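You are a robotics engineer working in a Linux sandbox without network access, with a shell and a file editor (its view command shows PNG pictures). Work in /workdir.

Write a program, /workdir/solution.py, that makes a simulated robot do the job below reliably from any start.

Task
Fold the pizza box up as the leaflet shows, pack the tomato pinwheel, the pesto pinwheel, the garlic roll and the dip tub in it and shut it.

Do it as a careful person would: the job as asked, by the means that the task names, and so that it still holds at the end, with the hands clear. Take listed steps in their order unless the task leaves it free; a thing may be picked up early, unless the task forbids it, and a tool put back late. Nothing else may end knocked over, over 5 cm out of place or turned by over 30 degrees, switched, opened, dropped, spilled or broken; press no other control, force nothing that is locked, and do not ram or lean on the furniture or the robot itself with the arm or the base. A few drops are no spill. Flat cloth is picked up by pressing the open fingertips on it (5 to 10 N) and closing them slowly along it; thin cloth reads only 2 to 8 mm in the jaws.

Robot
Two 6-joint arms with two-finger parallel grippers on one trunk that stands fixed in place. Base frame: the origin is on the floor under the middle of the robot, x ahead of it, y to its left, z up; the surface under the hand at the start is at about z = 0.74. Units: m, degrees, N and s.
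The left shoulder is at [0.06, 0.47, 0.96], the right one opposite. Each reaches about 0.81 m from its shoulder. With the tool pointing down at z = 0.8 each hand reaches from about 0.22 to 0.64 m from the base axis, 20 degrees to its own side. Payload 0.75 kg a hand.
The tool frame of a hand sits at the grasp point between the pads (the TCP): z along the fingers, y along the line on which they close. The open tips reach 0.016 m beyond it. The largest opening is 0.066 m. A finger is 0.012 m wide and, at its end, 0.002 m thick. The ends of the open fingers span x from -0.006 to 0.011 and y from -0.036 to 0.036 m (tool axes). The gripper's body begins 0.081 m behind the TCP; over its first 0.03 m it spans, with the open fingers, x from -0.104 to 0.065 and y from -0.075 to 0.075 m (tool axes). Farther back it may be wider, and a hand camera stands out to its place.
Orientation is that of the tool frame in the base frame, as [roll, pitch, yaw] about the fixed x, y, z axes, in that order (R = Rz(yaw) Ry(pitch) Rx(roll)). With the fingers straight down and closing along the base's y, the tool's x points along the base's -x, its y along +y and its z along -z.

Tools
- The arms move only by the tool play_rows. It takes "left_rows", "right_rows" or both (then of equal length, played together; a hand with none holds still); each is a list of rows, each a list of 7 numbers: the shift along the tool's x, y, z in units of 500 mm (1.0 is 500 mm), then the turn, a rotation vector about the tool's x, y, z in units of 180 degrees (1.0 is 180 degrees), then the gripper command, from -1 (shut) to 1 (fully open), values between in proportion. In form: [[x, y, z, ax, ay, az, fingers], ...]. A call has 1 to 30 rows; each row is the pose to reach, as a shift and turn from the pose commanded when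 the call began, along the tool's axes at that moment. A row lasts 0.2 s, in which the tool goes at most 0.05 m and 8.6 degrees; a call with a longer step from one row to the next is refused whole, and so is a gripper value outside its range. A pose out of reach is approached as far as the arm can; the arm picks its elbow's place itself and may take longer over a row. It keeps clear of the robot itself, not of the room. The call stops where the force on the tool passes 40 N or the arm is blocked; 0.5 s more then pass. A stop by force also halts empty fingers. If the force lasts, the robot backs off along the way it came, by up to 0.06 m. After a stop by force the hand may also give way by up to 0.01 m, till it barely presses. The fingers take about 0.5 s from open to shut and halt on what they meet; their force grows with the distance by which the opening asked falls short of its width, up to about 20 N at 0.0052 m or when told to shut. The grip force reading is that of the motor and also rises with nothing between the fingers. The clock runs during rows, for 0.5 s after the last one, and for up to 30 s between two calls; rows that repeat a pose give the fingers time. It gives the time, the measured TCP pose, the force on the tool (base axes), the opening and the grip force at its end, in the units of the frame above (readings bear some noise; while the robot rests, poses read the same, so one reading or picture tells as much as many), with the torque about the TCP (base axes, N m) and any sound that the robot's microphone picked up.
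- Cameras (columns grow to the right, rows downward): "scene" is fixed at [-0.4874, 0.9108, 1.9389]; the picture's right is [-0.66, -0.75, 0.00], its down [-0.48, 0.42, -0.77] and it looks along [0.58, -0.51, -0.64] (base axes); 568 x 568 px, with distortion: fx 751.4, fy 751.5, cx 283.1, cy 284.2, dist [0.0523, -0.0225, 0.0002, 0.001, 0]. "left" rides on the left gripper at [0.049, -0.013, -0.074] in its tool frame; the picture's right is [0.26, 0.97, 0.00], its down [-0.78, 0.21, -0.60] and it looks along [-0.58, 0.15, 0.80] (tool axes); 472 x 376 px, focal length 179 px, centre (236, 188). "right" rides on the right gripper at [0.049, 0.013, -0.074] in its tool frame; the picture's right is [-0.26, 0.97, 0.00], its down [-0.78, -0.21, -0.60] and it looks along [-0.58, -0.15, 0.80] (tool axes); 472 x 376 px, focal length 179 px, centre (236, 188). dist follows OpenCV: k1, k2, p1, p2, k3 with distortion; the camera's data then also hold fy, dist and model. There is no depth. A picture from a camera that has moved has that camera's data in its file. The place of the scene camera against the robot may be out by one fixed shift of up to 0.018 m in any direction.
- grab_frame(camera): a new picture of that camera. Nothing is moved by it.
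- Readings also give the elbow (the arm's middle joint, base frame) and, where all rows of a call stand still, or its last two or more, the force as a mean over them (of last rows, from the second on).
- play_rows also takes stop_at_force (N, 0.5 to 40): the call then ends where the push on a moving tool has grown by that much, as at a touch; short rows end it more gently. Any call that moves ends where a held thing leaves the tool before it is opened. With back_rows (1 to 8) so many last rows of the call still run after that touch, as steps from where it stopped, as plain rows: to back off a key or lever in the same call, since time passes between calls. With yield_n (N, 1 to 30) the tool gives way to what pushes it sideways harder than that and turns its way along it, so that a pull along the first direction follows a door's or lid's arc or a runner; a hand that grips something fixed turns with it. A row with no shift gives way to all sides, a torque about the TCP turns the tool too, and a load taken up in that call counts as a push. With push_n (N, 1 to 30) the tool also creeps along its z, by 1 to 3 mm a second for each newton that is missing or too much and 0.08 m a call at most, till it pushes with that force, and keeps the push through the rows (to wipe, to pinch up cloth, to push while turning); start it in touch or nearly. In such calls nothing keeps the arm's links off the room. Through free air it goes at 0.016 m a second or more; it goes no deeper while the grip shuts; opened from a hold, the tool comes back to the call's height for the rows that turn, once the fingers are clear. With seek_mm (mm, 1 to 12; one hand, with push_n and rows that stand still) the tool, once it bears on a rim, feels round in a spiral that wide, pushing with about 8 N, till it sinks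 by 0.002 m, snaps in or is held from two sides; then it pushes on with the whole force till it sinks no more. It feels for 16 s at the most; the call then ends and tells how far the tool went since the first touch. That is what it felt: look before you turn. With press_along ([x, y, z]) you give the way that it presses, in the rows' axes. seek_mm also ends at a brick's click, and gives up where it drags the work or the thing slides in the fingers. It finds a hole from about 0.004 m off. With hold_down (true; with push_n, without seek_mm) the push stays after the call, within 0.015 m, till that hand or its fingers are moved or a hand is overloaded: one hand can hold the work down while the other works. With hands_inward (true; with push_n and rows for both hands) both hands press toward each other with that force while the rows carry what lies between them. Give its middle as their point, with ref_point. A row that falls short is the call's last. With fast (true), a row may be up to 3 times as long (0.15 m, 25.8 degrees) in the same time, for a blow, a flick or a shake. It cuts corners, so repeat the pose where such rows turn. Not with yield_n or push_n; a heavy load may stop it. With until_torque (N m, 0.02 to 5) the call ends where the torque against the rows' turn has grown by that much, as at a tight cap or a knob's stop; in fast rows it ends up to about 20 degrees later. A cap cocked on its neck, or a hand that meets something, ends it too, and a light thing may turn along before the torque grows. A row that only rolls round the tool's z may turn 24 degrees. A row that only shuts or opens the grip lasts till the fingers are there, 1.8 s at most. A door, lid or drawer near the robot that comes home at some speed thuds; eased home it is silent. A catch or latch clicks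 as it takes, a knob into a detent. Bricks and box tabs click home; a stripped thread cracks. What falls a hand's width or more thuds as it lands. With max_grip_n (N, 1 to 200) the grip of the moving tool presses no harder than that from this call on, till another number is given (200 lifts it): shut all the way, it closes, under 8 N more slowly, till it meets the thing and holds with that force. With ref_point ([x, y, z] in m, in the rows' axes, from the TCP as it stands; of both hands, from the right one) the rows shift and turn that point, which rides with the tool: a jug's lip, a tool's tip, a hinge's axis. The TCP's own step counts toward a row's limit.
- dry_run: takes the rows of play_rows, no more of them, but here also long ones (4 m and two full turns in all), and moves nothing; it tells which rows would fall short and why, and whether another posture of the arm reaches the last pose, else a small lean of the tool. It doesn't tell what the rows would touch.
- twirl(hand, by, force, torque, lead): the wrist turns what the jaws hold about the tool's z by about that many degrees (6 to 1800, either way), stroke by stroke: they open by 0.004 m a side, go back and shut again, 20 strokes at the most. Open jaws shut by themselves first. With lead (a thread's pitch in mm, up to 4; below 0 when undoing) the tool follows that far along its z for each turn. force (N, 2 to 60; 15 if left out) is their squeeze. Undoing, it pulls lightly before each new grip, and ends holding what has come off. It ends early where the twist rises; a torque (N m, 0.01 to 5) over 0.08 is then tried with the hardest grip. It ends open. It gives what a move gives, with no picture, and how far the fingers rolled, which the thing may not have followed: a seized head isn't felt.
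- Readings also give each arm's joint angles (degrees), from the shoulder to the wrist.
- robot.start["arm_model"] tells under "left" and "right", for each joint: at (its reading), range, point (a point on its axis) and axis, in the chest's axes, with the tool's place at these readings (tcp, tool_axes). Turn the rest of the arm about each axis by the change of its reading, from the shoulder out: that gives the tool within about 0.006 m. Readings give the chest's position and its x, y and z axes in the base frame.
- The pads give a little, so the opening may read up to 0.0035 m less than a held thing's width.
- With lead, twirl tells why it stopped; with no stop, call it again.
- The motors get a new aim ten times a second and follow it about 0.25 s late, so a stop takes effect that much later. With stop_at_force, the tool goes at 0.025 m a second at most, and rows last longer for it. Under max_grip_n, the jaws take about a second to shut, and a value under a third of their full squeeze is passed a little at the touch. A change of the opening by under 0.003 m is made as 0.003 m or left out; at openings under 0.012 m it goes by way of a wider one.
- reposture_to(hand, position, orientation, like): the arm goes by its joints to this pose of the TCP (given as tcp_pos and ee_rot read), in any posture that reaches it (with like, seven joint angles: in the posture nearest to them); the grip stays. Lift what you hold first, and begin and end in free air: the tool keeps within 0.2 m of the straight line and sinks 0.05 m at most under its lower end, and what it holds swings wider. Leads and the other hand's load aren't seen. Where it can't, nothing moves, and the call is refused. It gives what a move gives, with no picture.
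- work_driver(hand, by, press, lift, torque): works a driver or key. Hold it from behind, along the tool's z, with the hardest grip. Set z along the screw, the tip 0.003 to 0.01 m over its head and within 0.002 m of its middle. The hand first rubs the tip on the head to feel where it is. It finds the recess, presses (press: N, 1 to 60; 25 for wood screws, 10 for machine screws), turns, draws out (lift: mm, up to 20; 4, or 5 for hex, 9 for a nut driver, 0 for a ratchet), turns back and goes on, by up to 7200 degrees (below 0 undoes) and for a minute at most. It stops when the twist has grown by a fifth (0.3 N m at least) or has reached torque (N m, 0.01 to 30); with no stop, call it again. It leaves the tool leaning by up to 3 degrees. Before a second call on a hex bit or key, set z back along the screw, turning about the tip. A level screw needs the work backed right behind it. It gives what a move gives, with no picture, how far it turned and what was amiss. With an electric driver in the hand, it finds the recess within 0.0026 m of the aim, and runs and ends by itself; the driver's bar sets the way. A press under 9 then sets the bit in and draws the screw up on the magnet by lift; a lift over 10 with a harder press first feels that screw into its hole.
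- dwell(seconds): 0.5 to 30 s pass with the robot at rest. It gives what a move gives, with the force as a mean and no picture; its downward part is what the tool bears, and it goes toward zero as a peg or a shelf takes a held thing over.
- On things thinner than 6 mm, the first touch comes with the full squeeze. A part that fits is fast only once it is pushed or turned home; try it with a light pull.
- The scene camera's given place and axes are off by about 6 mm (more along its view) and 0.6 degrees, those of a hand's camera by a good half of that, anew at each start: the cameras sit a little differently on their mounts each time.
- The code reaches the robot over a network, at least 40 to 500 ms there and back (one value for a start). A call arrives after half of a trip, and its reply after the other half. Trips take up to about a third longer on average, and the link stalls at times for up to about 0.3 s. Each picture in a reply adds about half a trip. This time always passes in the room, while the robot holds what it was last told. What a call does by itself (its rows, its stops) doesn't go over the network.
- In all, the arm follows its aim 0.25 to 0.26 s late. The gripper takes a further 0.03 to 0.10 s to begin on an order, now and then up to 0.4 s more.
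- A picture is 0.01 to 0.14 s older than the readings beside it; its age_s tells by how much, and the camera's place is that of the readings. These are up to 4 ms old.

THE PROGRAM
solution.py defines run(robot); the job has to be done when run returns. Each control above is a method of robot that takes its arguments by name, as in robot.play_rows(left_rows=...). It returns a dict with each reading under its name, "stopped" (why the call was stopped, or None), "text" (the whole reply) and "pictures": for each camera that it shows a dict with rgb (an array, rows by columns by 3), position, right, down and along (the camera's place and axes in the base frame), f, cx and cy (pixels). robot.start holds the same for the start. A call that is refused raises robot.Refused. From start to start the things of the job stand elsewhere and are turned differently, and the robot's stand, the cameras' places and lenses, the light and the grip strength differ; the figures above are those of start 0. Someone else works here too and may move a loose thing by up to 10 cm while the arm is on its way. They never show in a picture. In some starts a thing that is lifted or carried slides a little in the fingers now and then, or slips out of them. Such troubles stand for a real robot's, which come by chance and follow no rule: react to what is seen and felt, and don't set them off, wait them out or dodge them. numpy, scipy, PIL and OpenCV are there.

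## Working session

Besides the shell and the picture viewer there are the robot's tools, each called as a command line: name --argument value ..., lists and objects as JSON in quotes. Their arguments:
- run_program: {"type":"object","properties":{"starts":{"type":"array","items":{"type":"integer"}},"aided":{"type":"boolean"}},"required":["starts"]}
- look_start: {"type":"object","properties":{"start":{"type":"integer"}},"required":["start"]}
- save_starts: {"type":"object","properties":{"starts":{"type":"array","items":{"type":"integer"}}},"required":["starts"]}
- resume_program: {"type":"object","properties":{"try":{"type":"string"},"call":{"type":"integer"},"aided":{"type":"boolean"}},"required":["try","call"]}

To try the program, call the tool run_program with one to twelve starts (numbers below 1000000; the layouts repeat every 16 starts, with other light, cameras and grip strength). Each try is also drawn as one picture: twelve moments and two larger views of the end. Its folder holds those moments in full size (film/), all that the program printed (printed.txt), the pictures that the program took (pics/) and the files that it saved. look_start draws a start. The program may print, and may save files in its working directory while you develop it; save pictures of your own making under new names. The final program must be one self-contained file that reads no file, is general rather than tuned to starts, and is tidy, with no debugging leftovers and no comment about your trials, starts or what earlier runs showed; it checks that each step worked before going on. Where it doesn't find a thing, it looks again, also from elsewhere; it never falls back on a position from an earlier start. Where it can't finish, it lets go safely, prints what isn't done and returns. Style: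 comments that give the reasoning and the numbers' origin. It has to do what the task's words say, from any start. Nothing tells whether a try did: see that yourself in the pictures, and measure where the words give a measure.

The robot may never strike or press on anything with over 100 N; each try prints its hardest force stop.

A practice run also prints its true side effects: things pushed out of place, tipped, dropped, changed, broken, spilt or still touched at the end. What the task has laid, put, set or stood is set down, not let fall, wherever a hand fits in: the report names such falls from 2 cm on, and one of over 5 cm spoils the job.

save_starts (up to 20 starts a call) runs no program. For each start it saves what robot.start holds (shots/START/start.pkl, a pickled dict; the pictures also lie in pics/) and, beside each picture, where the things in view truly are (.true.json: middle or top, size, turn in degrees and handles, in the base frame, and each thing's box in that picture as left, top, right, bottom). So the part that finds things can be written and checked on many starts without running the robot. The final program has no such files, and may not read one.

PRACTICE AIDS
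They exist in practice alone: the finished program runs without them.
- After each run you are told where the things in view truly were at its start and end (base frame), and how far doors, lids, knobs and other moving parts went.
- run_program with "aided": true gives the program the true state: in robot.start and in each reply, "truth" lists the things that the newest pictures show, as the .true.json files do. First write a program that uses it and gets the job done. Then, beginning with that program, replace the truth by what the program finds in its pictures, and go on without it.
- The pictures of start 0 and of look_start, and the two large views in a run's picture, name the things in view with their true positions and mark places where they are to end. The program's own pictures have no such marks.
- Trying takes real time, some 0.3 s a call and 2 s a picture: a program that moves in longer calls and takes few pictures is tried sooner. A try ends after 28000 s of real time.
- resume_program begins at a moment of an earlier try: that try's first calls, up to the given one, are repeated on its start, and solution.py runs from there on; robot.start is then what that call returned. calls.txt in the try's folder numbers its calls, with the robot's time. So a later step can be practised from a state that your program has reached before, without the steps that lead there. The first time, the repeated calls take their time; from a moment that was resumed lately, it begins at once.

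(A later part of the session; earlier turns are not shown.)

```bash
cd /workdir; cat src/c_est.py src/c_food.py
```

```text
# ---------------------------------------------------------------- seeing


class Camera:
    """A picture with the place it was taken from."""

    def __init__(self, name, pic, q=None):
        self.name, self.q, self.rgb = name, q, np.asarray(pic["rgb"])
        self.given = (np.array(pic["position"]) * 1000, np.array([pic["right"], pic["down"], pic["along"]]).T)
        self.p, self.R = self.given
        self.f = vec(pic["f"], pic.get("fy", pic["f"]))
        self.centre = vec(pic["cx"], pic["cy"]) - 0.5
        self.dist = np.array(pic["dist"]) if "dist" in pic else None
        im = cv2.GaussianBlur(self.rgb.astype(np.float32), (0, 0), 0.7)
        self.light, self.brown = im.mean(2), im[..., 0] - im[..., 2]
        # Log ratios of the colours don't change in a shadow. The grey table gives the colour cast.
        red, green, blue = np.log(im + 4).transpose(2, 0, 1)
        grey = (abs(red - blue) < 0.2) & (self.light > 60)
        self.warm, self.red = (c - (np.median(c[grey]) if grey.any() else 0) for c in (red - blue, red - green))
        # 1 for card (warm 0.53, red 0.2), -1 for grey, 0 for wood (red 0.37) and for the black robot.
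        self.card = np.where(self.warm > 0.27, (self.red < 0.3) & (self.light > 25), -1.0 * (self.light > 62))
        self.card = self.card.astype(np.float32)

    def hide(self, spheres):
        """Leave out what lies behind an arm, whose shiny parts would pass for table."""
        depth = (spheres[:, :3] - self.p) @ self.R[:, 2]
        behind = np.zeros(self.card.shape, np.uint8)
        for u, r, d in zip(self.project(spheres[:, :3]), spheres[:, 3], depth):
            if d > 1.5 * r:
                cv2.circle(behind, np.clip(u, -9999, 9999).astype(int).tolist(), int(1.25 * r * self.f[0] / d), 1, -1)
        self.card[(behind > 0) & (self.card < 0)] = 0

    def project(self, P):
        Q = (P - self.p) @ self.R
        x = Q[..., :2] / np.maximum(Q[..., 2:], 1.0)
        if self.dist is not None:
            k1, k2, p1, p2, k3 = self.dist
            r2, a, b = np.minimum((x * x).sum(-1, keepdims=True), 1), x[..., :1], x[..., 1:]
            x = x * (1 + r2 * (k1 + r2 * (k2 + r2 * k3))) + np.concatenate(
                [2 * p1 * a * b + p2 * (r2 + 2 * a * a), p1 * (r2 + 2 * b * b) + 2 * p2 * a * b], -1)
        return x * self.f + self.centre

    def sample(self, image, u, outside=np.nan):
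        return map_coordinates(image, [u[..., 1], u[..., 0]], order=1, cval=outside)


# Layout of the estimate: for each arm 6 joint offsets, 2 flexes under weight and the camera's seat
# (shift, turn); the scene camera's seat; the box's x, y, table height and yaw; one angle a crease.
ARM_AT = {"left": 0, "right": 14}
SCENE_AT, BOX_AT, CREASE_AT = 28, 34, 38
STATE = CREASE_AT + len(NAMES)


CREASE_MIN = 50
# Three straight edges of each open fingertip, in tool axes: a point, the next one, and one inside the finger.
FINGER_EDGES = np.array([[(a + d * k) * side, (a + d * (k + 0.02)) * side, vec(2.5, 36, 4) * side]
                         for a, d in ((vec(-2.5, 33, 16), vec(9.8, 0, 0)), (vec(7.3, 35.1, 16), vec(4.2, 8.4, -20)),
                                      (vec(-2.5, 33, 16), vec(-6, 1.6, -20)))
                         for k in (0.15, 0.3, 0.5, 0.7, 0.85) for side in (vec(1, 1, 1), vec(1, -1, 1))])


class Estimate:
    """All that is only known from pictures, as one Gaussian, updated picture by picture."""

    def __init__(self):
        self.forget()

    def forget(self):
        arm = [0.7, 0.5, 0.5, 2.0, 0.7, 4.0, 0.05, 0.1, 2.2, 2.2, 2.2, 0.4, 0.4, 0.4]
        spread = vec(*arm, *arm, 12, 12, 12, 0.7, 0.7, 0.7, 20, 20, 0.5, 4, *[0.02] * len(NAMES))
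        self.x, self.C = np.zeros(STATE), np.diag(spread ** 2)
        self.x[BOX_AT:BOX_AT + 3] = 470, 0, TABLE

    def joint_error(self, hand, q, x=None):
        x = (self.x if x is None else x)[ARM_AT[hand]:]
        return x[:6] + vec(0, x[6], x[7], 0, 0, 0) * weight_torque(hand, q)

    def box(self, x=None):
        x = self.x if x is None else x
        return Rz(x[BOX_AT + 3]), x[BOX_AT:BOX_AT + 3].copy()

    def angles(self, x=None):
        return dict(zip(NAMES, (self.x if x is None else x)[CREASE_AT:STATE]))

    def panels(self, x=None):
        return fold(self.angles(x), *self.box(x))

    def reset(self, i, value, spread):
        self.x[i] = value
        self.C[i, :] = self.C[:, i] = 0
        self.C[i, i] = spread ** 2

    def expect(self, name, angle, spread):
        self.reset(CREASE_AT + NAMES.index(name), angle, spread)

    def shaken(self, shift, yaw):
        for i, s in ((0, shift), (1, shift), (3, yaw)):
            self.C[BOX_AT + i, BOX_AT + i] += s * s

    def moved(self, x, y, yaw, spread):
        self.x[BOX_AT:BOX_AT + 2], self.x[BOX_AT + 3] = (x, y), yaw
        self.shaken(spread, spread / 2 + 1)

    def seat(self, cam, x):
        """Put the camera where x says (x[STATE:] is this picture's own small error).

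        Returns the screws (index, turn axis, point, shift) by which the entries of x move it."""
        p, R = cam.given
        eye, none = np.eye(3), np.zeros(3)
        if cam.name == "scene":
            i, pivot, frame, screws = SCENE_AT, p, eye, []
        else:
            a = ARM_AT[cam.name]
            p0, R0 = forward(cam.name, cam.q)[:2]
            pivot, frame, axes, at = forward(cam.name, cam.q + self.joint_error(cam.name, cam.q, x))
            p, R, i = pivot + frame @ R0.T @ (p - p0), frame @ R0.T @ R, a + 8
            load = weight_torque(cam.name, cam.q)
            screws = [(a + j, axes[j], at[j], none) for j in range(6)]
            screws += [(a + 5 + j, axes[j] * load[j], at[j], none) for j in (1, 2)]
        for first, axes in ((i, frame), (STATE, eye)):
            p, R = p + axes @ x[first:first + 3], turn(axes @ x[first + 3:first + 6]) @ R
            screws += [(first + j, none, p, axes[:, j]) for j in range(3)]
            screws += [(first + 3 + j, axes[:, j], p, none) for j in range(3)]
        cam.p, cam.R = p, R
        return screws

    def place(self, cam):
        self.seat(cam, np.r_[self.x, np.zeros(6)])
        return cam

    def rims(self, cam, x):
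        """The rim samples on the faces that look toward the camera: places and outward normals."""
        panels = self.panels(x)
        P, N = np.zeros((len(EDGE_PANEL), 3)), np.zeros((len(EDGE_PANEL), 3))
        facing = np.zeros(len(EDGE_PANEL))
        for k, name in enumerate(NAMES):
            R, t = panels[name]
            m = EDGE_PANEL == k
            mid = EDGE_PLACE[m] @ R[:, :2].T + R[:, 2] * CARD / 2 + t
            facing[m] = (cam.p - mid) @ R[:, 2] / np.linalg.norm(cam.p - mid, axis=1)
            P[m] = mid + np.outer(np.sign(facing[m]), R[:, 2] * CARD / 2)
            N[m] = EDGE_NORMAL[m] @ R[:, :2].T
        return panels, P, N, facing

    @staticmethod
    def crossings(cam, panels, P):
        """For the sight line to each point: is card in front of it, is card behind it?"""
        ray = P - cam.p
        depth = np.linalg.norm(ray, axis=1)
        before, behind = np.zeros(len(P), bool), np.zeros(len(P), bool)
        for name, (R, t) in panels.items():
            o, d = (cam.p - t) @ R, ray @ R
            s = (CARD / 2 - o[2]) / np.where(abs(d[:, 2]) < 1e-6, 1e-6, d[:, 2])
            hit = (s > 0) & inside(PANELS[name][3], o[:2] + s[:, None] * d[:, :2])
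            before |= hit & (s * depth < depth - 2)
            behind |= hit & (s * depth >= depth - 2)
        return before, behind

    def fit_fingers(self, cam):
        """The open fingertips in a hand's own picture tell how its camera is shifted on its mount."""
        p, R = forward(cam.name, cam.q)[:2]
        cam.p, cam.R = cam.given
        shift, light = np.zeros(3), np.log(cam.light + 10)
        for step, count in ((1, 11), (0.25, 4)):
            shifts = shift + step * np.array(list(product(range(-count, count + 1), repeat=3)))
            u, ahead, within = np.moveaxis(cam.project((FINGER_EDGES - shifts[:, None, None]) @ R.T + p), 2, 0)
            n = (ahead - u)[..., ::-1] * [1, -1]
            n *= np.sign(((u - within) * n).sum(-1, keepdims=True)) / np.linalg.norm(n, axis=-1, keepdims=True)
            contrast = (cam.sample(light, u + n, 0) - cam.sample(light, u - n, 0)).mean(1)
            shift = shifts[contrast.argmax()]
        if contrast.max() > 0.3:
            for k in range(3):
                self.reset(ARM_AT[cam.name] + 8 + k, shift[k], 0.6)

    def search(self, cams, span, turns, gain=0.06):
        """Try the box at every 4 mm within `span` and at these yaws; move it if it covers card far better there.

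        Returns whether it moved, and the share of its area that is now seen on card, summed over the cameras."""
        panels, cell, storey = fold(self.angles()), 4.0, 12.0
        P = np.concatenate([FACES[name] @ R.T + t for name, (R, t) in panels.items()])
        level = np.round((P[:, 2] - 2) / storey).clip(0).astype(int)
        m, n = int(span / cell), int(np.hypot(*P[:, :2].T).max() / cell) + 2
        ticks, (_, c) = np.arange(-m - n, m + n + 1) * cell, self.box()
        maps = np.zeros((level.max() + 1, len(ticks), len(ticks)), np.float32)
        for k, cam in product(set(level), cams):
            grid = np.stack(np.meshgrid(ticks, ticks, 2 + k * storey, indexing="ij"), -1)[:, :, 0] + c
            maps[k] += cam.sample(cam.card, cam.project(grid), 0) * ((grid - cam.p) @ cam.R[:, 2] > 25)
        windows = sliding_window_view(maps, (2 * m + 1, 2 * m + 1), (1, 2))
        yaws = self.x[BOX_AT + 3] + np.r_[0, turns]
        scores = np.array([windows[(level, *(np.round((P @ Rz(yaw).T)[:, :2] / cell).astype(int) + n).T)].mean(0)
                           for yaw in yaws])
        k, i, j = np.unravel_index(scores.argmax(), scores.shape)
        moved = scores.max() > scores[0, m - 1:m + 2, m - 1:m + 2].max() + gain
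        if moved:
            for index, value, spread in ((0, c[0] + (i - m) * cell, 8), (1, c[1] + (j - m) * cell, 8), (3, wrap(yaws[k]), 3)):
                self.reset(BOX_AT + index, value, spread)
        return moved, scores.max()

    def apparent(self, cam):
        """Where this camera alone would put the box."""
        trial = deepcopy(self)
        trial.search([cam], 120, (), gain=0)
        return trial.box()[1]

    def aim_scene(self, cam, apparent):
        """Turn the scene camera so that what it saw at `apparent` lies where the hands found the box."""
        by = np.degrees(np.cross(unit(apparent - cam.p), unit(self.box()[1] - cam.p)))
        for k in range(3):
            self.reset(SCENE_AT + 3 + k, by[k], 0.4)

    def choose(self, cams, options):
        """Of some sets of crease angles, the one whose outline covers most card and least table.

        The first is the expected one, and stands unless another is better by 500 square mm."""
        scores = np.zeros(len(options))
        scores[0] = 500
        for k, option in enumerate(options):
            panels = fold({**self.angles(), **option}, *self.box())
            outlines = [RIMS[name] @ R.T + t for name, (R, t) in panels.items()]
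            for cam in cams:
                covered = np.zeros(cam.card.shape, np.uint8)
                for P in outlines:
                    cv2.fillPoly(covered, [np.clip(cam.project(P) * 4, -40000, 40000).astype(np.int32)], 1, shift=2)
                at = next(iter(option))
                R, t = self.panels()[at]
                pixel = norm(R @ RIMS[at].mean(0) + t - cam.p) / cam.f[0]
                scores[k] += cam.card[covered > 0].sum() * pixel ** 2
        self.scores = scores
        return options[scores.argmax()]

    def update(self, cam, rounds=7):
        """Pull the estimate onto the card's edges in a picture. Returns (matched, expected) samples."""
        own = [0.2] * 3 + [0.01] * 3 if cam.name == "scene" else [0.7] * 3 + [0.15] * 3
        prior = np.r_[self.x, np.zeros(6)]
        C = np.zeros((STATE + 6, STATE + 6))
        C[:STATE, :STATE], C[STATE:, STATE:] = self.C, np.diag(vec(*own) ** 2)
        info, x, wide = np.linalg.inv(C), prior.copy(), C
        level = np.percentile(cam.brown, 92)
        # A crease shows as an edge once it is well folded. It belongs to the later of its two panels.
        cut = (EDGE_BEYOND < 0) | (self.x[CREASE_AT + np.maximum(EDGE_PANEL, EDGE_BEYOND)] > CREASE_MIN)
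        robot = cv2.dilate((cv2.blur(cam.light, (7, 7)) < 48).astype(np.float32), np.ones((5, 5)))
        for k in range(rounds):
            screws = self.seat(cam, x)
            panels, P, N, facing = self.rims(cam, x)
            u = cam.project(P)
            ok = cut & ((P - cam.p) @ cam.R[:, 2] > 25) & (abs(facing) > 0.12)
            ok &= cam.sample(robot, u, 1) == 0
            i = np.flatnonzero(ok)
            before, behind = self.crossings(cam, panels, P[i] + N[i] * 1.5)
            i = i[~before & ~behind]
            P, N, u = P[i], N[i], u[i]
            if len(i) < 8:
                return 0, len(i)
            D = np.stack([cam.project(P + e * 0.1) - u for e in np.eye(3)], -1) * 10
            tangent = np.cross(np.array([panels[n][0][:, 2] for n in NAMES])[EDGE_PANEL[i]], N)
            n = np.einsum("nij,nj->ni", D, tangent)[:, ::-1] * [1, -1]
            n /= np.linalg.norm(n, axis=1)[:, None] + 1e-9
            n *= np.sign(np.einsum("ni,nij,nj->n", n, D, N))[:, None]
            g = np.einsum("ni,nij->nj", n, D)
            J = np.zeros((len(i), STATE + 6))
            swing = lambda axis, at: (g * np.cross(np.radians(axis), P - at)).sum(1)
            for j, axis, at, shift in screws:
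                J[:, j] = -swing(axis, at) - g @ shift
            J[:, BOX_AT:BOX_AT + 3] = g
            J[:, BOX_AT + 3] = swing(UP, x[BOX_AT:BOX_AT + 3])
            for j, name in enumerate(NAMES):
                R, t = panels[name]
                J[:, CREASE_AT + j] = swing(R @ PANELS[name][2], R @ PANELS[name][1] + t) * MOVED_BY[EDGE_PANEL[i], j]
            # Search as far as the doubt that is left; it is narrowed from round to round.
            reach = np.clip(2.5 * np.sqrt(((J @ wide) * J).sum(1)), 2.5, 30)
            s = np.arange(-np.ceil(reach.max()) - 1.5, np.ceil(reach.max()) + 1.6, 0.5)
            line = u[:, None] + s[:, None] * n[:, None]
            profile = cam.sample(cam.brown, line)
            fall, s = np.nan_to_num(profile[:, :-4] - profile[:, 4:]), s[2:-2]
            fall[cam.sample(robot, line[:, 2:-2], 1) > 0] = 0
            best = np.argmax(fall * np.exp(-0.4 * (s / reach[:, None]) ** 2) * (abs(s) <= reach[:, None]), 1)
            best, row = np.clip(best, 1, len(s) - 2), np.arange(len(i))
            a, b, c = fall[row, best - 1], fall[row, best], fall[row, best + 1]
            miss = s[best] + 0.5 * np.clip((a - c) / (2 * np.minimum(a - 2 * b + c, -1e-6)), -1, 1)
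            found = (b > 0.2 * level) & (a > 0) & (c > 0)
            step, scale = np.zeros(STATE + 6), np.maximum(0.6, reach / 5)
            for _ in range(5):
                # Neighbouring samples share their errors, so four of them count as one.
                w = found / (1 + ((miss - J @ step) / scale) ** 2) ** 1.5 / scale ** 2 / 4
                H = info + J.T @ (J * w[:, None])
                step = np.linalg.solve(H, J.T @ (w * miss) + info @ (prior - x))
            x = x + step
            post = np.linalg.inv(H)
            wide = post + C * 0.3 ** (k + 1)
        good = found & (abs(miss - J @ step) < 1.2)
        self.seat(cam, x)
        self.x, self.C = x[:STATE], (post + post.T)[:STATE, :STATE] / 2
        cam.fit = (u, miss[:, None] * n + u, found, good, i)
        return int(good.sum()), len(i)


# ---------------------------------------------------------------- the food

# name: (height of the rings that show it, width in the jaws, its place in the box). The places are
# 64 mm apart, which leaves room for the fingers between the foods and for the wings beside them.
FOOD = {"tomato pinwheel": (23, 52, (32, -34)), "pesto pinwheel": (23, 52, (-32, -34)),
        "garlic roll": (15, 42, (32, 30)), "dip tub": (29, 46, (-32, 30))}
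FOOD_RADIUS = 27.0


def spot_food(cam, name, around, span, taken=()):
    """The likeliest place of a food within `span` of a point on the surface that it stands on, or None.

    The picture is laid onto the level of the food's rings, a point a mm. A filter for circular symmetry
    answers to spiral, lid and outline alike, and not to the board's grain; colour tells which food it is."""
    ticks = np.arange(-span - 32, span + 33.0)
    grid = np.stack(np.meshgrid(ticks, ticks, FOOD[name][0], indexing="ij"), -1)[:, :, 0] + around
    u = cam.project(grid)
    light, red, warm = (cam.sample(c, u, 0) for c in (cam.light, cam.red, cam.warm))
    seen = ((warm > 0.3) | (light > 62)) & ((grid - cam.p) @ cam.R[:, 2] > 25)
    x, y = np.mgrid[-32:33, -32:33]

    def mean(image, inner, outer, kernel=1):
        ring = (np.hypot(x, y) >= inner) & (np.hypot(x, y) <= outer)
        return fftconvolve(image, ring * kernel / ring.sum(), "valid").real

    def rings(image, faint, inner, outer):
        gx, gy = np.gradient(image)
        direction = (gx + 1j * gy) ** 2 / (gx * gx + gy * gy + faint ** 2)
        return mean(direction * binary_erosion(seen, iterations=2), inner, outer, np.exp(-2j * np.arctan2(y, x)))

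    def between(value, low, high):
        return np.clip(np.minimum(value - low, high - value) / 0.06 + 0.5, 0, 1)

    share, shade = mean(seen * 1.0, 0, 18), np.log(light + 10)
    redness, warmth = (mean(c * seen, 0, 18) / np.maximum(share, 0.3) for c in (red, warm))
    spiral = rings(shade, 0.02, 5, 20)
    outline = (rings(shade, 0.02, 24, 27.5) + rings(red, 0.015, 24, 27.5)) / 2
    # Mean redness: roll 0.26, pesto 0.3, tomato 0.45, the tub's label 0.9 (less in a glare) in a white rim.
    if name == "dip tub":
        score = (outline + rings(red, 0.015, 17, 22)) / 2 * between(mean(warm, 22, 24), -1, 0.45) * (redness > 0.1)
    elif name == "garlic roll":
        score = (1.4 * outline - abs(spiral - 0.05)) * between(redness, 0.15, 0.38) * between(warmth, 0.58, 1.1)
    else:
        low, high = (0.37, 0.64) if name == "tomato pinwheel" else (0.15, 0.38)
        score = spiral * between(redness, low, high) * between(mean(warm, 18, 23), 0.5, 2)
    places = grid[32:-32, 32:-32] - UP * FOOD[name][0]
    for p in taken:
        score[np.linalg.norm((places - p)[..., :2], axis=2) < FOOD_RADIUS] = 0
    best = np.unravel_index((score * (share > 0.7)).argmax(), score.shape)
    cam.food_score = score[best]
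    return places[best] if score[best] > 0.3 else None
```

```bash
cd /workdir; cat src/d_move.py src/e_job.py
```

```text
# ---------------------------------------------------------------- moving

# Where a joint comes to rest against its command (degrees), after rising and after falling:
# a fixed part plus a part per N m of the arm's weight. Measured on slow steps in free air.
TRAIL_RISING = (vec(-0.18, -0.27, -0.49, -0.15, -0.25, -0.1), vec(0, 0.061, 0.11, 0, 0.27, 0))
TRAIL_FALLING = (vec(0.17, 0.62, 0.21, 0.15, 0.19, 0.1), vec(0, 0.242, 0.167, 0, 0.27, 0))
# The middle of the line between the two fingertips, in tool axes.
TIP = vec(2.5, 0, 16)
OPEN = 66.0
# The joints' servo stiffness (N m a degree) and the range that they may be sent to.
STIFFNESS = vec(2.5, 4.6, 4.0, 1.4, 0.65, 0.2)
LOWEST, HIGHEST = vec(-170, -100, 14, -170, 4, -170), vec(170, 69, 170, 170, 120, 170)


OTHER = {"left": "right", "right": "left"}
PARK = {"left": (vec(330, 400, 980), tool(-10, 10)), "right": (vec(330, -400, 980), tool(10, 10))}


class Arm:
    def __init__(self, hand, reading, estimate):
        self.hand, self.est = hand, estimate
        self.read(reading)
        self.gap = OPEN
        self.lose_command()

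    def lose_command(self):
        """At the start and after a stop the last command is known only from where the arm has sagged to."""
        self.goal, self.way = self.q.copy(), np.zeros(6)
        self.sent = forward(self.hand, self.q - self.trail(self.q))[:2]
        self.relax()

    def read(self, r):
        h = self.hand
        p, R = np.array(r[h + "_tcp_pos"]) * 1000, Rotation.from_euler("xyz", r[h + "_ee_rot"], degrees=True)
        self.q = inverse(h, p, R.as_matrix())
        if self.q is None:
            self.q = np.delete(r[h + "_joint angles"], 2) * (vec(-1, 1, 1, -1, 1, -1) if h == "left" else 1)
        self.force, self.width = np.array(r[h + "_force"]), r[h + "_grip_width"] * 1000

    def trail(self, q):
        load = weight_torque(self.hand, q)
        rising, falling = (a + b * load for a, b in (TRAIL_RISING, TRAIL_FALLING))
        return (rising * (1 + self.way) + falling * (1 - self.way)) / 2

    def pose(self, q=None):
        """Where the fingertips truly are, and the tool's true axes."""
        q = self.q if q is None else q
        p, R = forward(self.hand, q + self.est.joint_error(self.hand, q))[:2]
        return p + R @ TIP, R

    def aim(self):
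        return self.pose(self.goal)

    def reaches(self, p, R):
        q = inverse(self.hand, p - R @ TIP, R)
        return q is not None and (q >= LOWEST).all() and (q <= HIGHEST).all()

    def joints_for(self, p, R):
        q = inverse(self.hand, p - R @ TIP, R)
        if not self.reaches(p, R):
            raise Trouble(f"the {self.hand} arm can't reach {np.round(p)}")
        return q - self.est.joint_error(self.hand, q)

    def relax(self):
        self.push, self.trim = np.zeros(3), np.zeros(6)

    def lever(self, q):
        """Joint torques (N m) for each newton at the fingertips."""
        p, R, axes, at = forward(self.hand, q)
        return np.cross(axes, p + R @ TIP - at) / 1000

    def command(self, q):
        """The pose to send so that the joints come to rest at q, given the way each one turns."""
        self.way = np.clip(self.way + (q - self.goal) / 0.06, -1, 1)
        self.goal = q
        return forward(self.hand, q - self.trail(q) + self.trim + self.lever(q) @ self.push / STIFFNESS)[:2]


class Rig:
    """The robot with both arms steered by true fingertip poses."""

    def __init__(self, robot):
        self.robot, self.est, self.clicks = robot, Estimate(), 0
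        self.arm = {h: Arm(h, robot.start, self.est) for h in HANDS}
        self.blocks = {"table": ((265, -900, 0), (2000, 900, 740)), "stand": ((-900, -900, 0), (180, 900, 838)),
                       "leaflet": ((640, -240, 0), (900, 240, 1050)), "food": ((290, 185, 0), (700, 420, 783))}

    def took(self, reply):
        self.reply = reply
        self.clicks += str(reply.get("heard")).count("click")
        for arm in self.arm.values():
            arm.read(reply)

    def anchor(self, hand, p, R):
        """Rows are relative to the last command, so set that once by an absolute move."""
        arm = self.arm[hand]
        arm.goal, arm.trim = arm.q, np.zeros(6)
        p, R = arm.sent = arm.command(arm.joints_for(p, R))
        self.took(self.robot.reposture_to(hand=hand, position=(p / 1000).tolist(),
                                          orientation=Rotation.from_matrix(R).as_euler("xyz", degrees=True).tolist()))

    def play(self, tracks, **options):
        """tracks: for each hand a list of (joints, gap), one a row. Returns why it stopped, or None."""
        count = max(len(t) for t in tracks.values())
        poses = {h: [self.arm[h].sent + (self.arm[h].gap,)] for h in tracks}
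        for k in range(count):
            new = {}
            for h, track in tracks.items():
                q, gap, *push = track[min(k, len(track) - 1)]
                self.arm[h].push = push[0] if push else self.arm[h].push
                new[h] = self.arm[h].command(q) + (gap,)
            # The limits of a row are 50 mm and 8.6 degrees.
            parts = int(np.ceil(max(1, *(max(norm(new[h][0] - poses[h][-1][0]) / 48,
                                             norm(turn_vec(poses[h][-1][1].T @ new[h][1])) / 8.3) for h in tracks))))
            for h, (p, R, gap) in new.items():
                p0, R0, _ = poses[h][-1]
                w = turn_vec(R0.T @ R)
                poses[h] += [(p0 + (p - p0) * j / parts, R0 @ turn(w * j / parts), gap) for j in range(1, parts + 1)]
        first, total = 1, len(poses[h])
        while first < total:
            rows = {}
            for h in tracks:
                arm, part = self.arm[h], poses[h][first:first + 30]
                p0, R0 = arm.sent
                rows[h + "_rows"] = [np.r_[R0.T @ (p - p0) / 500, turn_vec(R0.T @ R) / 180,
                                           np.clip(2 * gap / OPEN - 1, -1, 1)].tolist() for p, R, gap in part]
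                arm.sent, arm.gap = part[-1][:2], part[-1][2]
            self.took(self.robot.play_rows(**rows, **options))
            stopped = self.reply["stopped"]
            if stopped:
                for h in tracks:
                    self.arm[h].lose_command()
            short = [k + ": " + str(v) for k, v in self.reply.items() if "out of reach" in k]
            if stopped or short:
                raise Trouble(stopped or short[0])
            first += 30

    def track(self, hand, points, step):
        """Rows along straight lines through (tip, axes[, gap[, push]]) points, `step` mm a row."""
        arm = self.arm[hand]
        (p0, R0), gap0, push0, rows = arm.aim(), arm.gap, arm.push, []
        for point in points:
            p, R, gap, push = tuple(point) + (gap0, push0)[len(point) - 2:]
            w = turn_vec(R0.T @ R)
            n = int(np.ceil(max(norm(p - p0) / step, norm(w) / min(7.0, step * 0.6), abs(gap - gap0) / (2 * step),
                                norm(push - push0) / 6, 1e-3)))
            for k in np.arange(1, n + 1) / n:
                rows.append((arm.joints_for(p0 + (p - p0) * k, R0 @ turn(w * k)), gap0 + (gap - gap0) * k,
                             push0 + (push - push0) * k))
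            p0, R0, gap0, push0 = p, R, gap, push
        if step < 8:
            # Take up the joints' friction before the tips have anywhere to go.
            lead = rows[0][0] - arm.goal
            rows.insert(0, (arm.goal + np.clip(lead, -0.12, 0.12), arm.gap))
        return rows

    def move(self, step=35.0, rest=0, options=None, **paths):
        tracks = {h: self.track(h, path, step) for h, path in paths.items()}
        return self.play({h: t + t[-1:] * rest for h, t in tracks.items()}, **options or {})

    def distances(self, spheres):
        """How far some spheres are from the furniture, the food and the box."""
        p, r = spheres[:, :3], spheres[:, 3]
        to_block = lambda p, lo, hi: (np.linalg.norm(p - np.clip(p, lo, hi), axis=1) - r).min()
        far = {name: to_block(p, lo, hi) for name, (lo, hi) in self.blocks.items()}
        far["box"] = min(to_block((p - t) @ R, *PANEL_BLOCK[name]) for name, (R, t) in self.shape.items())
        return far

    def room(self, hand, q, gap):
        mine, other = balls(hand, q + self.est.joint_error(hand, q), gap), self.arm[OTHER[hand]]
        return dict(self.distances(mine), arm=apart(mine, balls(other.hand, other.goal, other.gap)))

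    def route(self, hand, q1, gap):
        """Joint rows through free air: straight in the joints if that is clear, else over the top."""
        arm = self.arm[hand]
        self.shape = self.est.panels()
        widest = max(gap, arm.gap)
        free = lambda q: min(self.room(hand, q, widest).values())

        def raised(q, by):
            p, R = arm.pose(q)
            back = unit((SHOULDER[hand] - p) * [1, 1, 0])
            for share in (0, 0.3, 0.6, 1):
                if arm.reaches(p + by * (UP + share * back), R):
                    return arm.joints_for(p + by * (UP + share * back), R)
            return q

        def rows(*stops):
            out = []
            for a, b in zip(stops, stops[1:]):
                n = int(np.ceil(max(abs(b - a) / vec(3, 3, 3.5, 6, 6, 7)) + 1e-6))
                out += [a + (b - a) * k / n for k in range(1, n + 1)]
            return out

        q0, home = arm.goal, arm.joints_for(*PARK[hand])
        enough = min(15, free(q0) - 1, free(q1) - 1)
        ways = [(), *[(raised(q0, by), raised(q1, by)) for by in (30, 70, 120)]]
        ways += [(ways[2][0], home, ways[2][1]), (ways[3][0], home, ways[3][1])]
        best = None
        for way in ways:
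            track = rows(q0, *way, q1)
            least = min(map(free, track))
            if best is None or least > best[0]:
                best = least, track
            if least >= enough:
                break
        if best[0] < min(enough, 0) - 3:
            raise Trouble(f"the {hand} hand has no free way")
        return best[1]

    def travel(self, hand, p, R, gap, rest=0):
        track = self.route(hand, self.arm[hand].joints_for(p, R), gap)
        self.play({hand: [(q, gap) for q in track + track[-1:] * rest]})

    def settle(self, hand, within=1.5, most=12.0, tries=3):
        """Make up for the give of the joints under load, by at most `most` mm."""
        arm = self.arm[hand]
        for _ in range(tries):
            miss = norm(arm.aim()[0] - arm.pose()[0])
            if miss < within or most <= 0:
                break
            arm.trim = arm.trim + (arm.goal - arm.q) * min(0.9, most / miss)
            most -= 0.9 * miss
            self.play({hand: [(arm.goal, arm.gap)] * 2})

    def look(self, name):
        pic = self.robot.grab_frame(camera=name)["pictures"][name]
        cam = self.est.place(Camera(name, pic, self.arm[name].q if name in HANDS else None))
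        for hand, arm in self.arm.items():
            if hand != name:
                cam.hide(balls(hand, arm.q + self.est.joint_error(hand, arm.q), arm.gap))
        return cam

    def park(self, hand):
        self.arm[hand].relax()
        self.travel(hand, *PARK[hand], OPEN)

    def withdraw(self):
        """From any state: let go, draw both hands back along their fingers and up, and park them."""
        for hand, arm in self.arm.items():
            p, R = arm.pose()
            arm.goal, arm.trim = arm.q, np.zeros(6)
            gap = min(OPEN, max(arm.gap, arm.width + 20))
            way = [p - 30 * R[:, 2] + up * UP for up in (0, 35, 70) if p[2] + up < TABLE + 160]
            with suppress(Trouble):
                self.move(step=10, options={"max_grip_n": 200},
                          **{hand: [(p, R, gap, NONE)] + [(to, R) for to in way if arm.reaches(to, R)]})
        for hand in sorted(HANDS, key=lambda h: -self.arm[h].pose()[0][2]):
            self.park(hand)
            self.anchor(hand, *PARK[hand])




# ---------------------------------------------------------------- handling card

# Each hand leans away from its own shoulder; that adds reach and keeps the two hands apart.
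AWAY = {"left": -Y, "right": Y}


def jaws(across, ramp, along, lean):
    """Tool axes that close along `across`, tips ahead by `ramp` that way and by `lean` toward `along`."""
    down = across * sin(ramp) - UP * cos(ramp)
    z, x = down * cos(lean) + along * sin(lean), down * sin(lean) - along * cos(lean)
    return np.array([x, np.cross(z, x), z]).T


def tip_drop(R):
    """How far the lowest corner of a fingertip (10 by 2 mm) hangs under its middle."""
    return 5 * abs(R[2, 0]) + 2 * abs(R[2, 1])


def kept(angle):
    """The angle that a crease springs back to after a bend; a fit to this card's behaviour."""
    return max(0.0, 0.55 * angle - 4)


class Hook:
    """The flat inner face of one open finger, as a ramp under a flap's edge. All in the box frame."""

    def __init__(self, hand, crease, out, lengths, ramp, along, lean):
        self.hand, self.crease, self.out, self.lengths = hand, vec(*crease, CARD / 2), out, np.atleast_1d(lengths)
        self.R = jaws(-out, ramp, along, lean)
        self.middle = (-out * cos(ramp) + UP * sin(ramp)) * OPEN / 2
        # The inner face itself slopes by 4 degrees.
        self.slope = 86 - ramp

    def at(self, out, up, push=NONE):
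        """The tip keeps 2.5 mm off the table: pushed along it tip first, it would dig in."""
        p = self.crease + self.out * out
        p[2] = max(up, tip_drop(self.R) + 2.5)
        return p + self.middle, self.R, OPEN, push

    def bending(self, angles, force, depth=13):
        """The pose that holds the flap at these angles, one a crease, the tip `depth` past its edge."""
        slopes = np.cumsum(angles)
        angle, face = slopes[-1], max(slopes[-1], self.slope)
        out = self.lengths @ cos(slopes) + CARD / 2 * sin(angle) - depth * cos(face)
        up = self.lengths @ sin(slopes) + CARD / 2 * (1 - cos(angle)) - depth * sin(face)
        return self.at(out, up, (UP * cos(angle) - self.out * sin(angle)) * force)

    def path(self, start, end, force=0.0, count=8):
        return [self.bending(a, force * min(1, a / 70)) for a in np.linspace(start, end, count)]


class Bench(Rig):
    """Looks and moves in the box frame. A point of a path is (tips, tool axes[, gap[, push in N]])."""

    held = None

    def angle(self, name):
        return self.est.angles()[name]

    def survey(self, *options):
        """Find the box anew with all cameras, and choose among sets of crease angles if some are given."""
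        cams = [self.look(name) for name in ("scene", *HANDS)]
        before = self.est.box()[1]
        for _ in range(2):
            if options:
                for name, angle in self.est.choose(cams, options).items():
                    self.est.expect(name, angle, 6)
            if not self.est.search(cams, 120, np.arange(-30, 31, 3))[0]:
                break
        for cam in cams:
            self.est.update(cam)
        return norm(self.est.box()[1] - before)

    def recheck(self):
        """A last look from just above, before a hand goes in."""
        if self.survey() > 20:
            raise Trouble("the box has been moved")

    def measure(self, name, expected):
        self.survey(*({name: a} for a in (expected, *range(0, 101, 10))))
        return self.angle(name)

    def confirm(self, name, expected, least):
        if self.measure(name, expected) < least:
            raise Trouble(f"the {name} stands at {self.angle(name):.0f} degrees only")

    def world(self, point):
        B, c = self.est.box()
        return (c + B @ point[0], B @ point[1]) + tuple(point[2:3]) + tuple(B @ f for f in point[3:])

    def go(self, hand, point):
        self.arm[hand].relax()
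        self.travel(hand, *self.world(point)[:3])

    def slide(self, step, rest=0, **paths):
        self.move(step=step, rest=rest, **{h: [self.world(p) for p in path] for h, path in paths.items()})

    def here(self, hand):
        B, c = self.est.box()
        p, R = self.arm[hand].aim()
        return B.T @ (p - c), B.T @ R

    def lift(self, hand, by=60):
        arm = self.arm[hand]
        p, R = arm.aim()
        arm.trim = np.zeros(6)
        self.move(step=12, **{hand: [(p, R, arm.gap, NONE), (p + UP * 10, R), (p + UP * by, R)]})

    def stance(self, hand, paths, avoid=()):
        """Which of some paths leaves most room for the hand's body and keeps the joints off their limits."""
        arm, other = self.arm[hand], self.arm[OTHER[hand]]
        swept = [balls(other.hand, other.goal, other.gap)]
        swept += [balls(other.hand, other.joints_for(*self.world(p)[:2]), p[2]) for p in avoid]
        swept, costs, self.shape = np.concatenate(swept), {}, self.est.panels()
        for k, path in enumerate(paths):
            points = [self.world(p)[:3] for p in path]
            if not all(arm.reaches(p, R) for p, R, _ in points):
                continue
            joints = np.array([arm.joints_for(p, R) for p, R, _ in points])
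            if abs(np.diff(joints, axis=0)).max(initial=0) > 60:
                continue
            margins = []
            for q, (_, _, gap) in zip(joints, points):
                b = balls(hand, q, gap)
                margins.append([apart(b, swept), *self.distances(b[8:]).values(), 3 * (q[4] - 12), 5 * (69 - q[1]),
                                2 * (q[2] - 20), 130 - abs(q[3]), 2 * (168 - abs(q[5]))])
            costs[k] = np.exp(-np.min(margins, 0) / 12).sum()
        if not costs:
            raise Trouble(f"the {hand} hand can't reach the box")
        return min(costs, key=costs.get)

    def pin(self, hand, spots, avoid):
        """Press the card on the table with shut fingertips, out of the way of the other hand's path."""
        B, c = self.est.box()
        paths = []
        for x, y in spots:
            away = B.T @ (c - SHOULDER[hand]) + [x, y, 0]
            for swerve, lean, roll in product((-60, -30, 0, 30, 60), (15, 27, 39, 50), (-90, -45, 0, 45, 90)):
                R = tool(atan2(away[1], away[0]) + swerve, lean, roll)
                paths.append([(vec(x, y, CARD + tip_drop(R)), R, 0)])
        p, R, _ = paths[self.stance(hand, paths, avoid)][0]
        self.go(hand, (p + UP * 30, R, 0))
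        self.slide(6, **{hand: [(p, R), (p, R, 0, -UP * PIN_FORCE)]})

    def drag(self, x, y, yaw):
        """Slide the blank with a hand on the base and one on the lid; card slips on the table, not on the pads."""
        for _ in range(4):
            B, c = self.est.box()
            to, by = vec(x, y, c[2]), wrap(yaw - atan2(B[1, 0], B[0, 0]))
            if norm(to - c) < 10 and abs(by) < 4:
                return
            by = np.clip(by, -50, 50)
            on_lid = min((vec(a, -200, 4) for a in (-40, 30)), key=lambda p: abs((c + B @ p)[0] - 420))
            spots = {"left": (vec(-10, 50, 4), tool(-55, 25), 4), "right": (on_lid, tool(35, 25), 8)}
            for hand, (p, R, _) in spots.items():
                self.travel(hand, c + B @ p + UP * 35, R, 0)
            self.recheck()
            B, c = self.est.box()
            self.move(step=6, **{h: [(c + B @ p, R), (c + B @ p, R, 0, -UP * f)] for h, (p, R, f) in spots.items()})
            shares = np.linspace(0, 1, 2 + int((norm(to - c) + 3.5 * abs(by)) / 6))
            tracks = {}
            for hand, (p, R, force) in spots.items():
                way = [c + (to - c) * k + Rz(by * k) @ B @ p for k in shares]
                push = force * (0.5 * unit(way[-1] - way[0]) - UP)
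                tracks[hand] = [(self.arm[hand].joints_for(at, R), 0, push) for at in way[1:]]
            self.play(tracks)
            self.est.moved(x, y, atan2(B[1, 0], B[0, 0]) + by, 8)
            ends = {h: self.arm[h].aim() for h in HANDS}
            self.move(step=12, **{h: [(p, R, 0, NONE), (p + UP * 15, R), (p + UP * 80, R, OPEN)] for h, (p, R) in ends.items()})
            self.survey()
        raise Trouble("the blank doesn't follow the hands")

    def wall_pose(self, name, y, angle, lean, hand, up=32):
        s = 1 if name == "far" else -1
        p = vec(s * (81.5 + up * cos(angle)), y, CARD / 2 + up * sin(angle))
        return p, jaws(-s * X, 90 - angle, AWAY[hand], lean)

    def pinch(self, hand, pose, widths):
        """Come down over an upright wall and shut on it. `pose(rise)` is the grip so far above its place."""
        self.go(hand, pose(42) + (38,))
        self.recheck()
        self.slide(8, rest=3, **{hand: [pose(38) + (38,), pose(0) + (38,), pose(0) + (0,)]})
        if not widths[0] < self.arm[hand].width < widths[1]:
            raise Trouble(f"the {hand} hand has missed the wall")

    def grip_far(self, hand, y, lean):
        if self.held != (hand, y):
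            self.pinch(hand, lambda rise: self.wall_pose("far", y, self.angle("far"), lean, hand, 32 + rise), ONE_CARD)
            self.held = hand, y

    def grip_front(self, x=0):
        if self.held != ("front", x):
            self.pinch("left", lambda rise: (vec(x, 83, 33 + rise), jaws(Y, 0, X, 25)), (5, 14))
            self.held = "front", x

    def let_go(self, hand):
        p, R = self.here(hand)
        self.slide(8, **{hand: [(p, R, 0, NONE), (p, R, 26), (p + UP * 50, R)]})
        self.est.shaken(3, 2)
        self.held = None

    def carry(self, hand, x, y, yaw):
        """Slide the gripped box over the table to where both arms reach well for the next fold."""
        point = self.here(hand)
        self.est.moved(x, y, yaw, 4)
        self.arm[hand].push = NONE
        self.slide(7, **{hand: [point]})

    def pitch(self, hand, about, by, push=NONE):
        """Turn the gripped box about the line y = about on the table; the front rises for by > 0."""
        (p, R), pivot = self.here(hand), vec(0, about, 0)
        self.slide(4, **{hand: [(pivot + Rx(by) @ (p - pivot), Rx(by) @ R, 0, push)]})

    def upright(self, hand, to, force):
        """Turn the gripped far side about its crease and bear down on it."""
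        p, R = self.here(hand)
        Q, pivot = Ry(atan2(-R[2, 2], -R[0, 2]) - to), vec(81.5, 0, CARD / 2)
        self.slide(4, **{hand: [(pivot + Q @ (p - pivot), Q @ R, 0, -UP * force)]})
        self.est.expect("far", to, 3)

    def get_under(self, hook, depth=14):
        """The flap is in the air: straddle its edge from above, then slide one finger beneath it."""
        n = hook.lengths.sum()
        self.slide(8, **{hook.hand: [hook.at(n + 14, 30), hook.at(n + 8, 0), hook.at(n - depth, 0)]})


# A crease yields at about 0.12 N m, so a flap takes 3 to 4.5 N; this much holds the card against that.
PIN_FORCE = 15
# The pads give, so one 3 mm card reads about 2 mm in the jaws, and none reads 0.
ONE_CARD = (0.8, 6)
```

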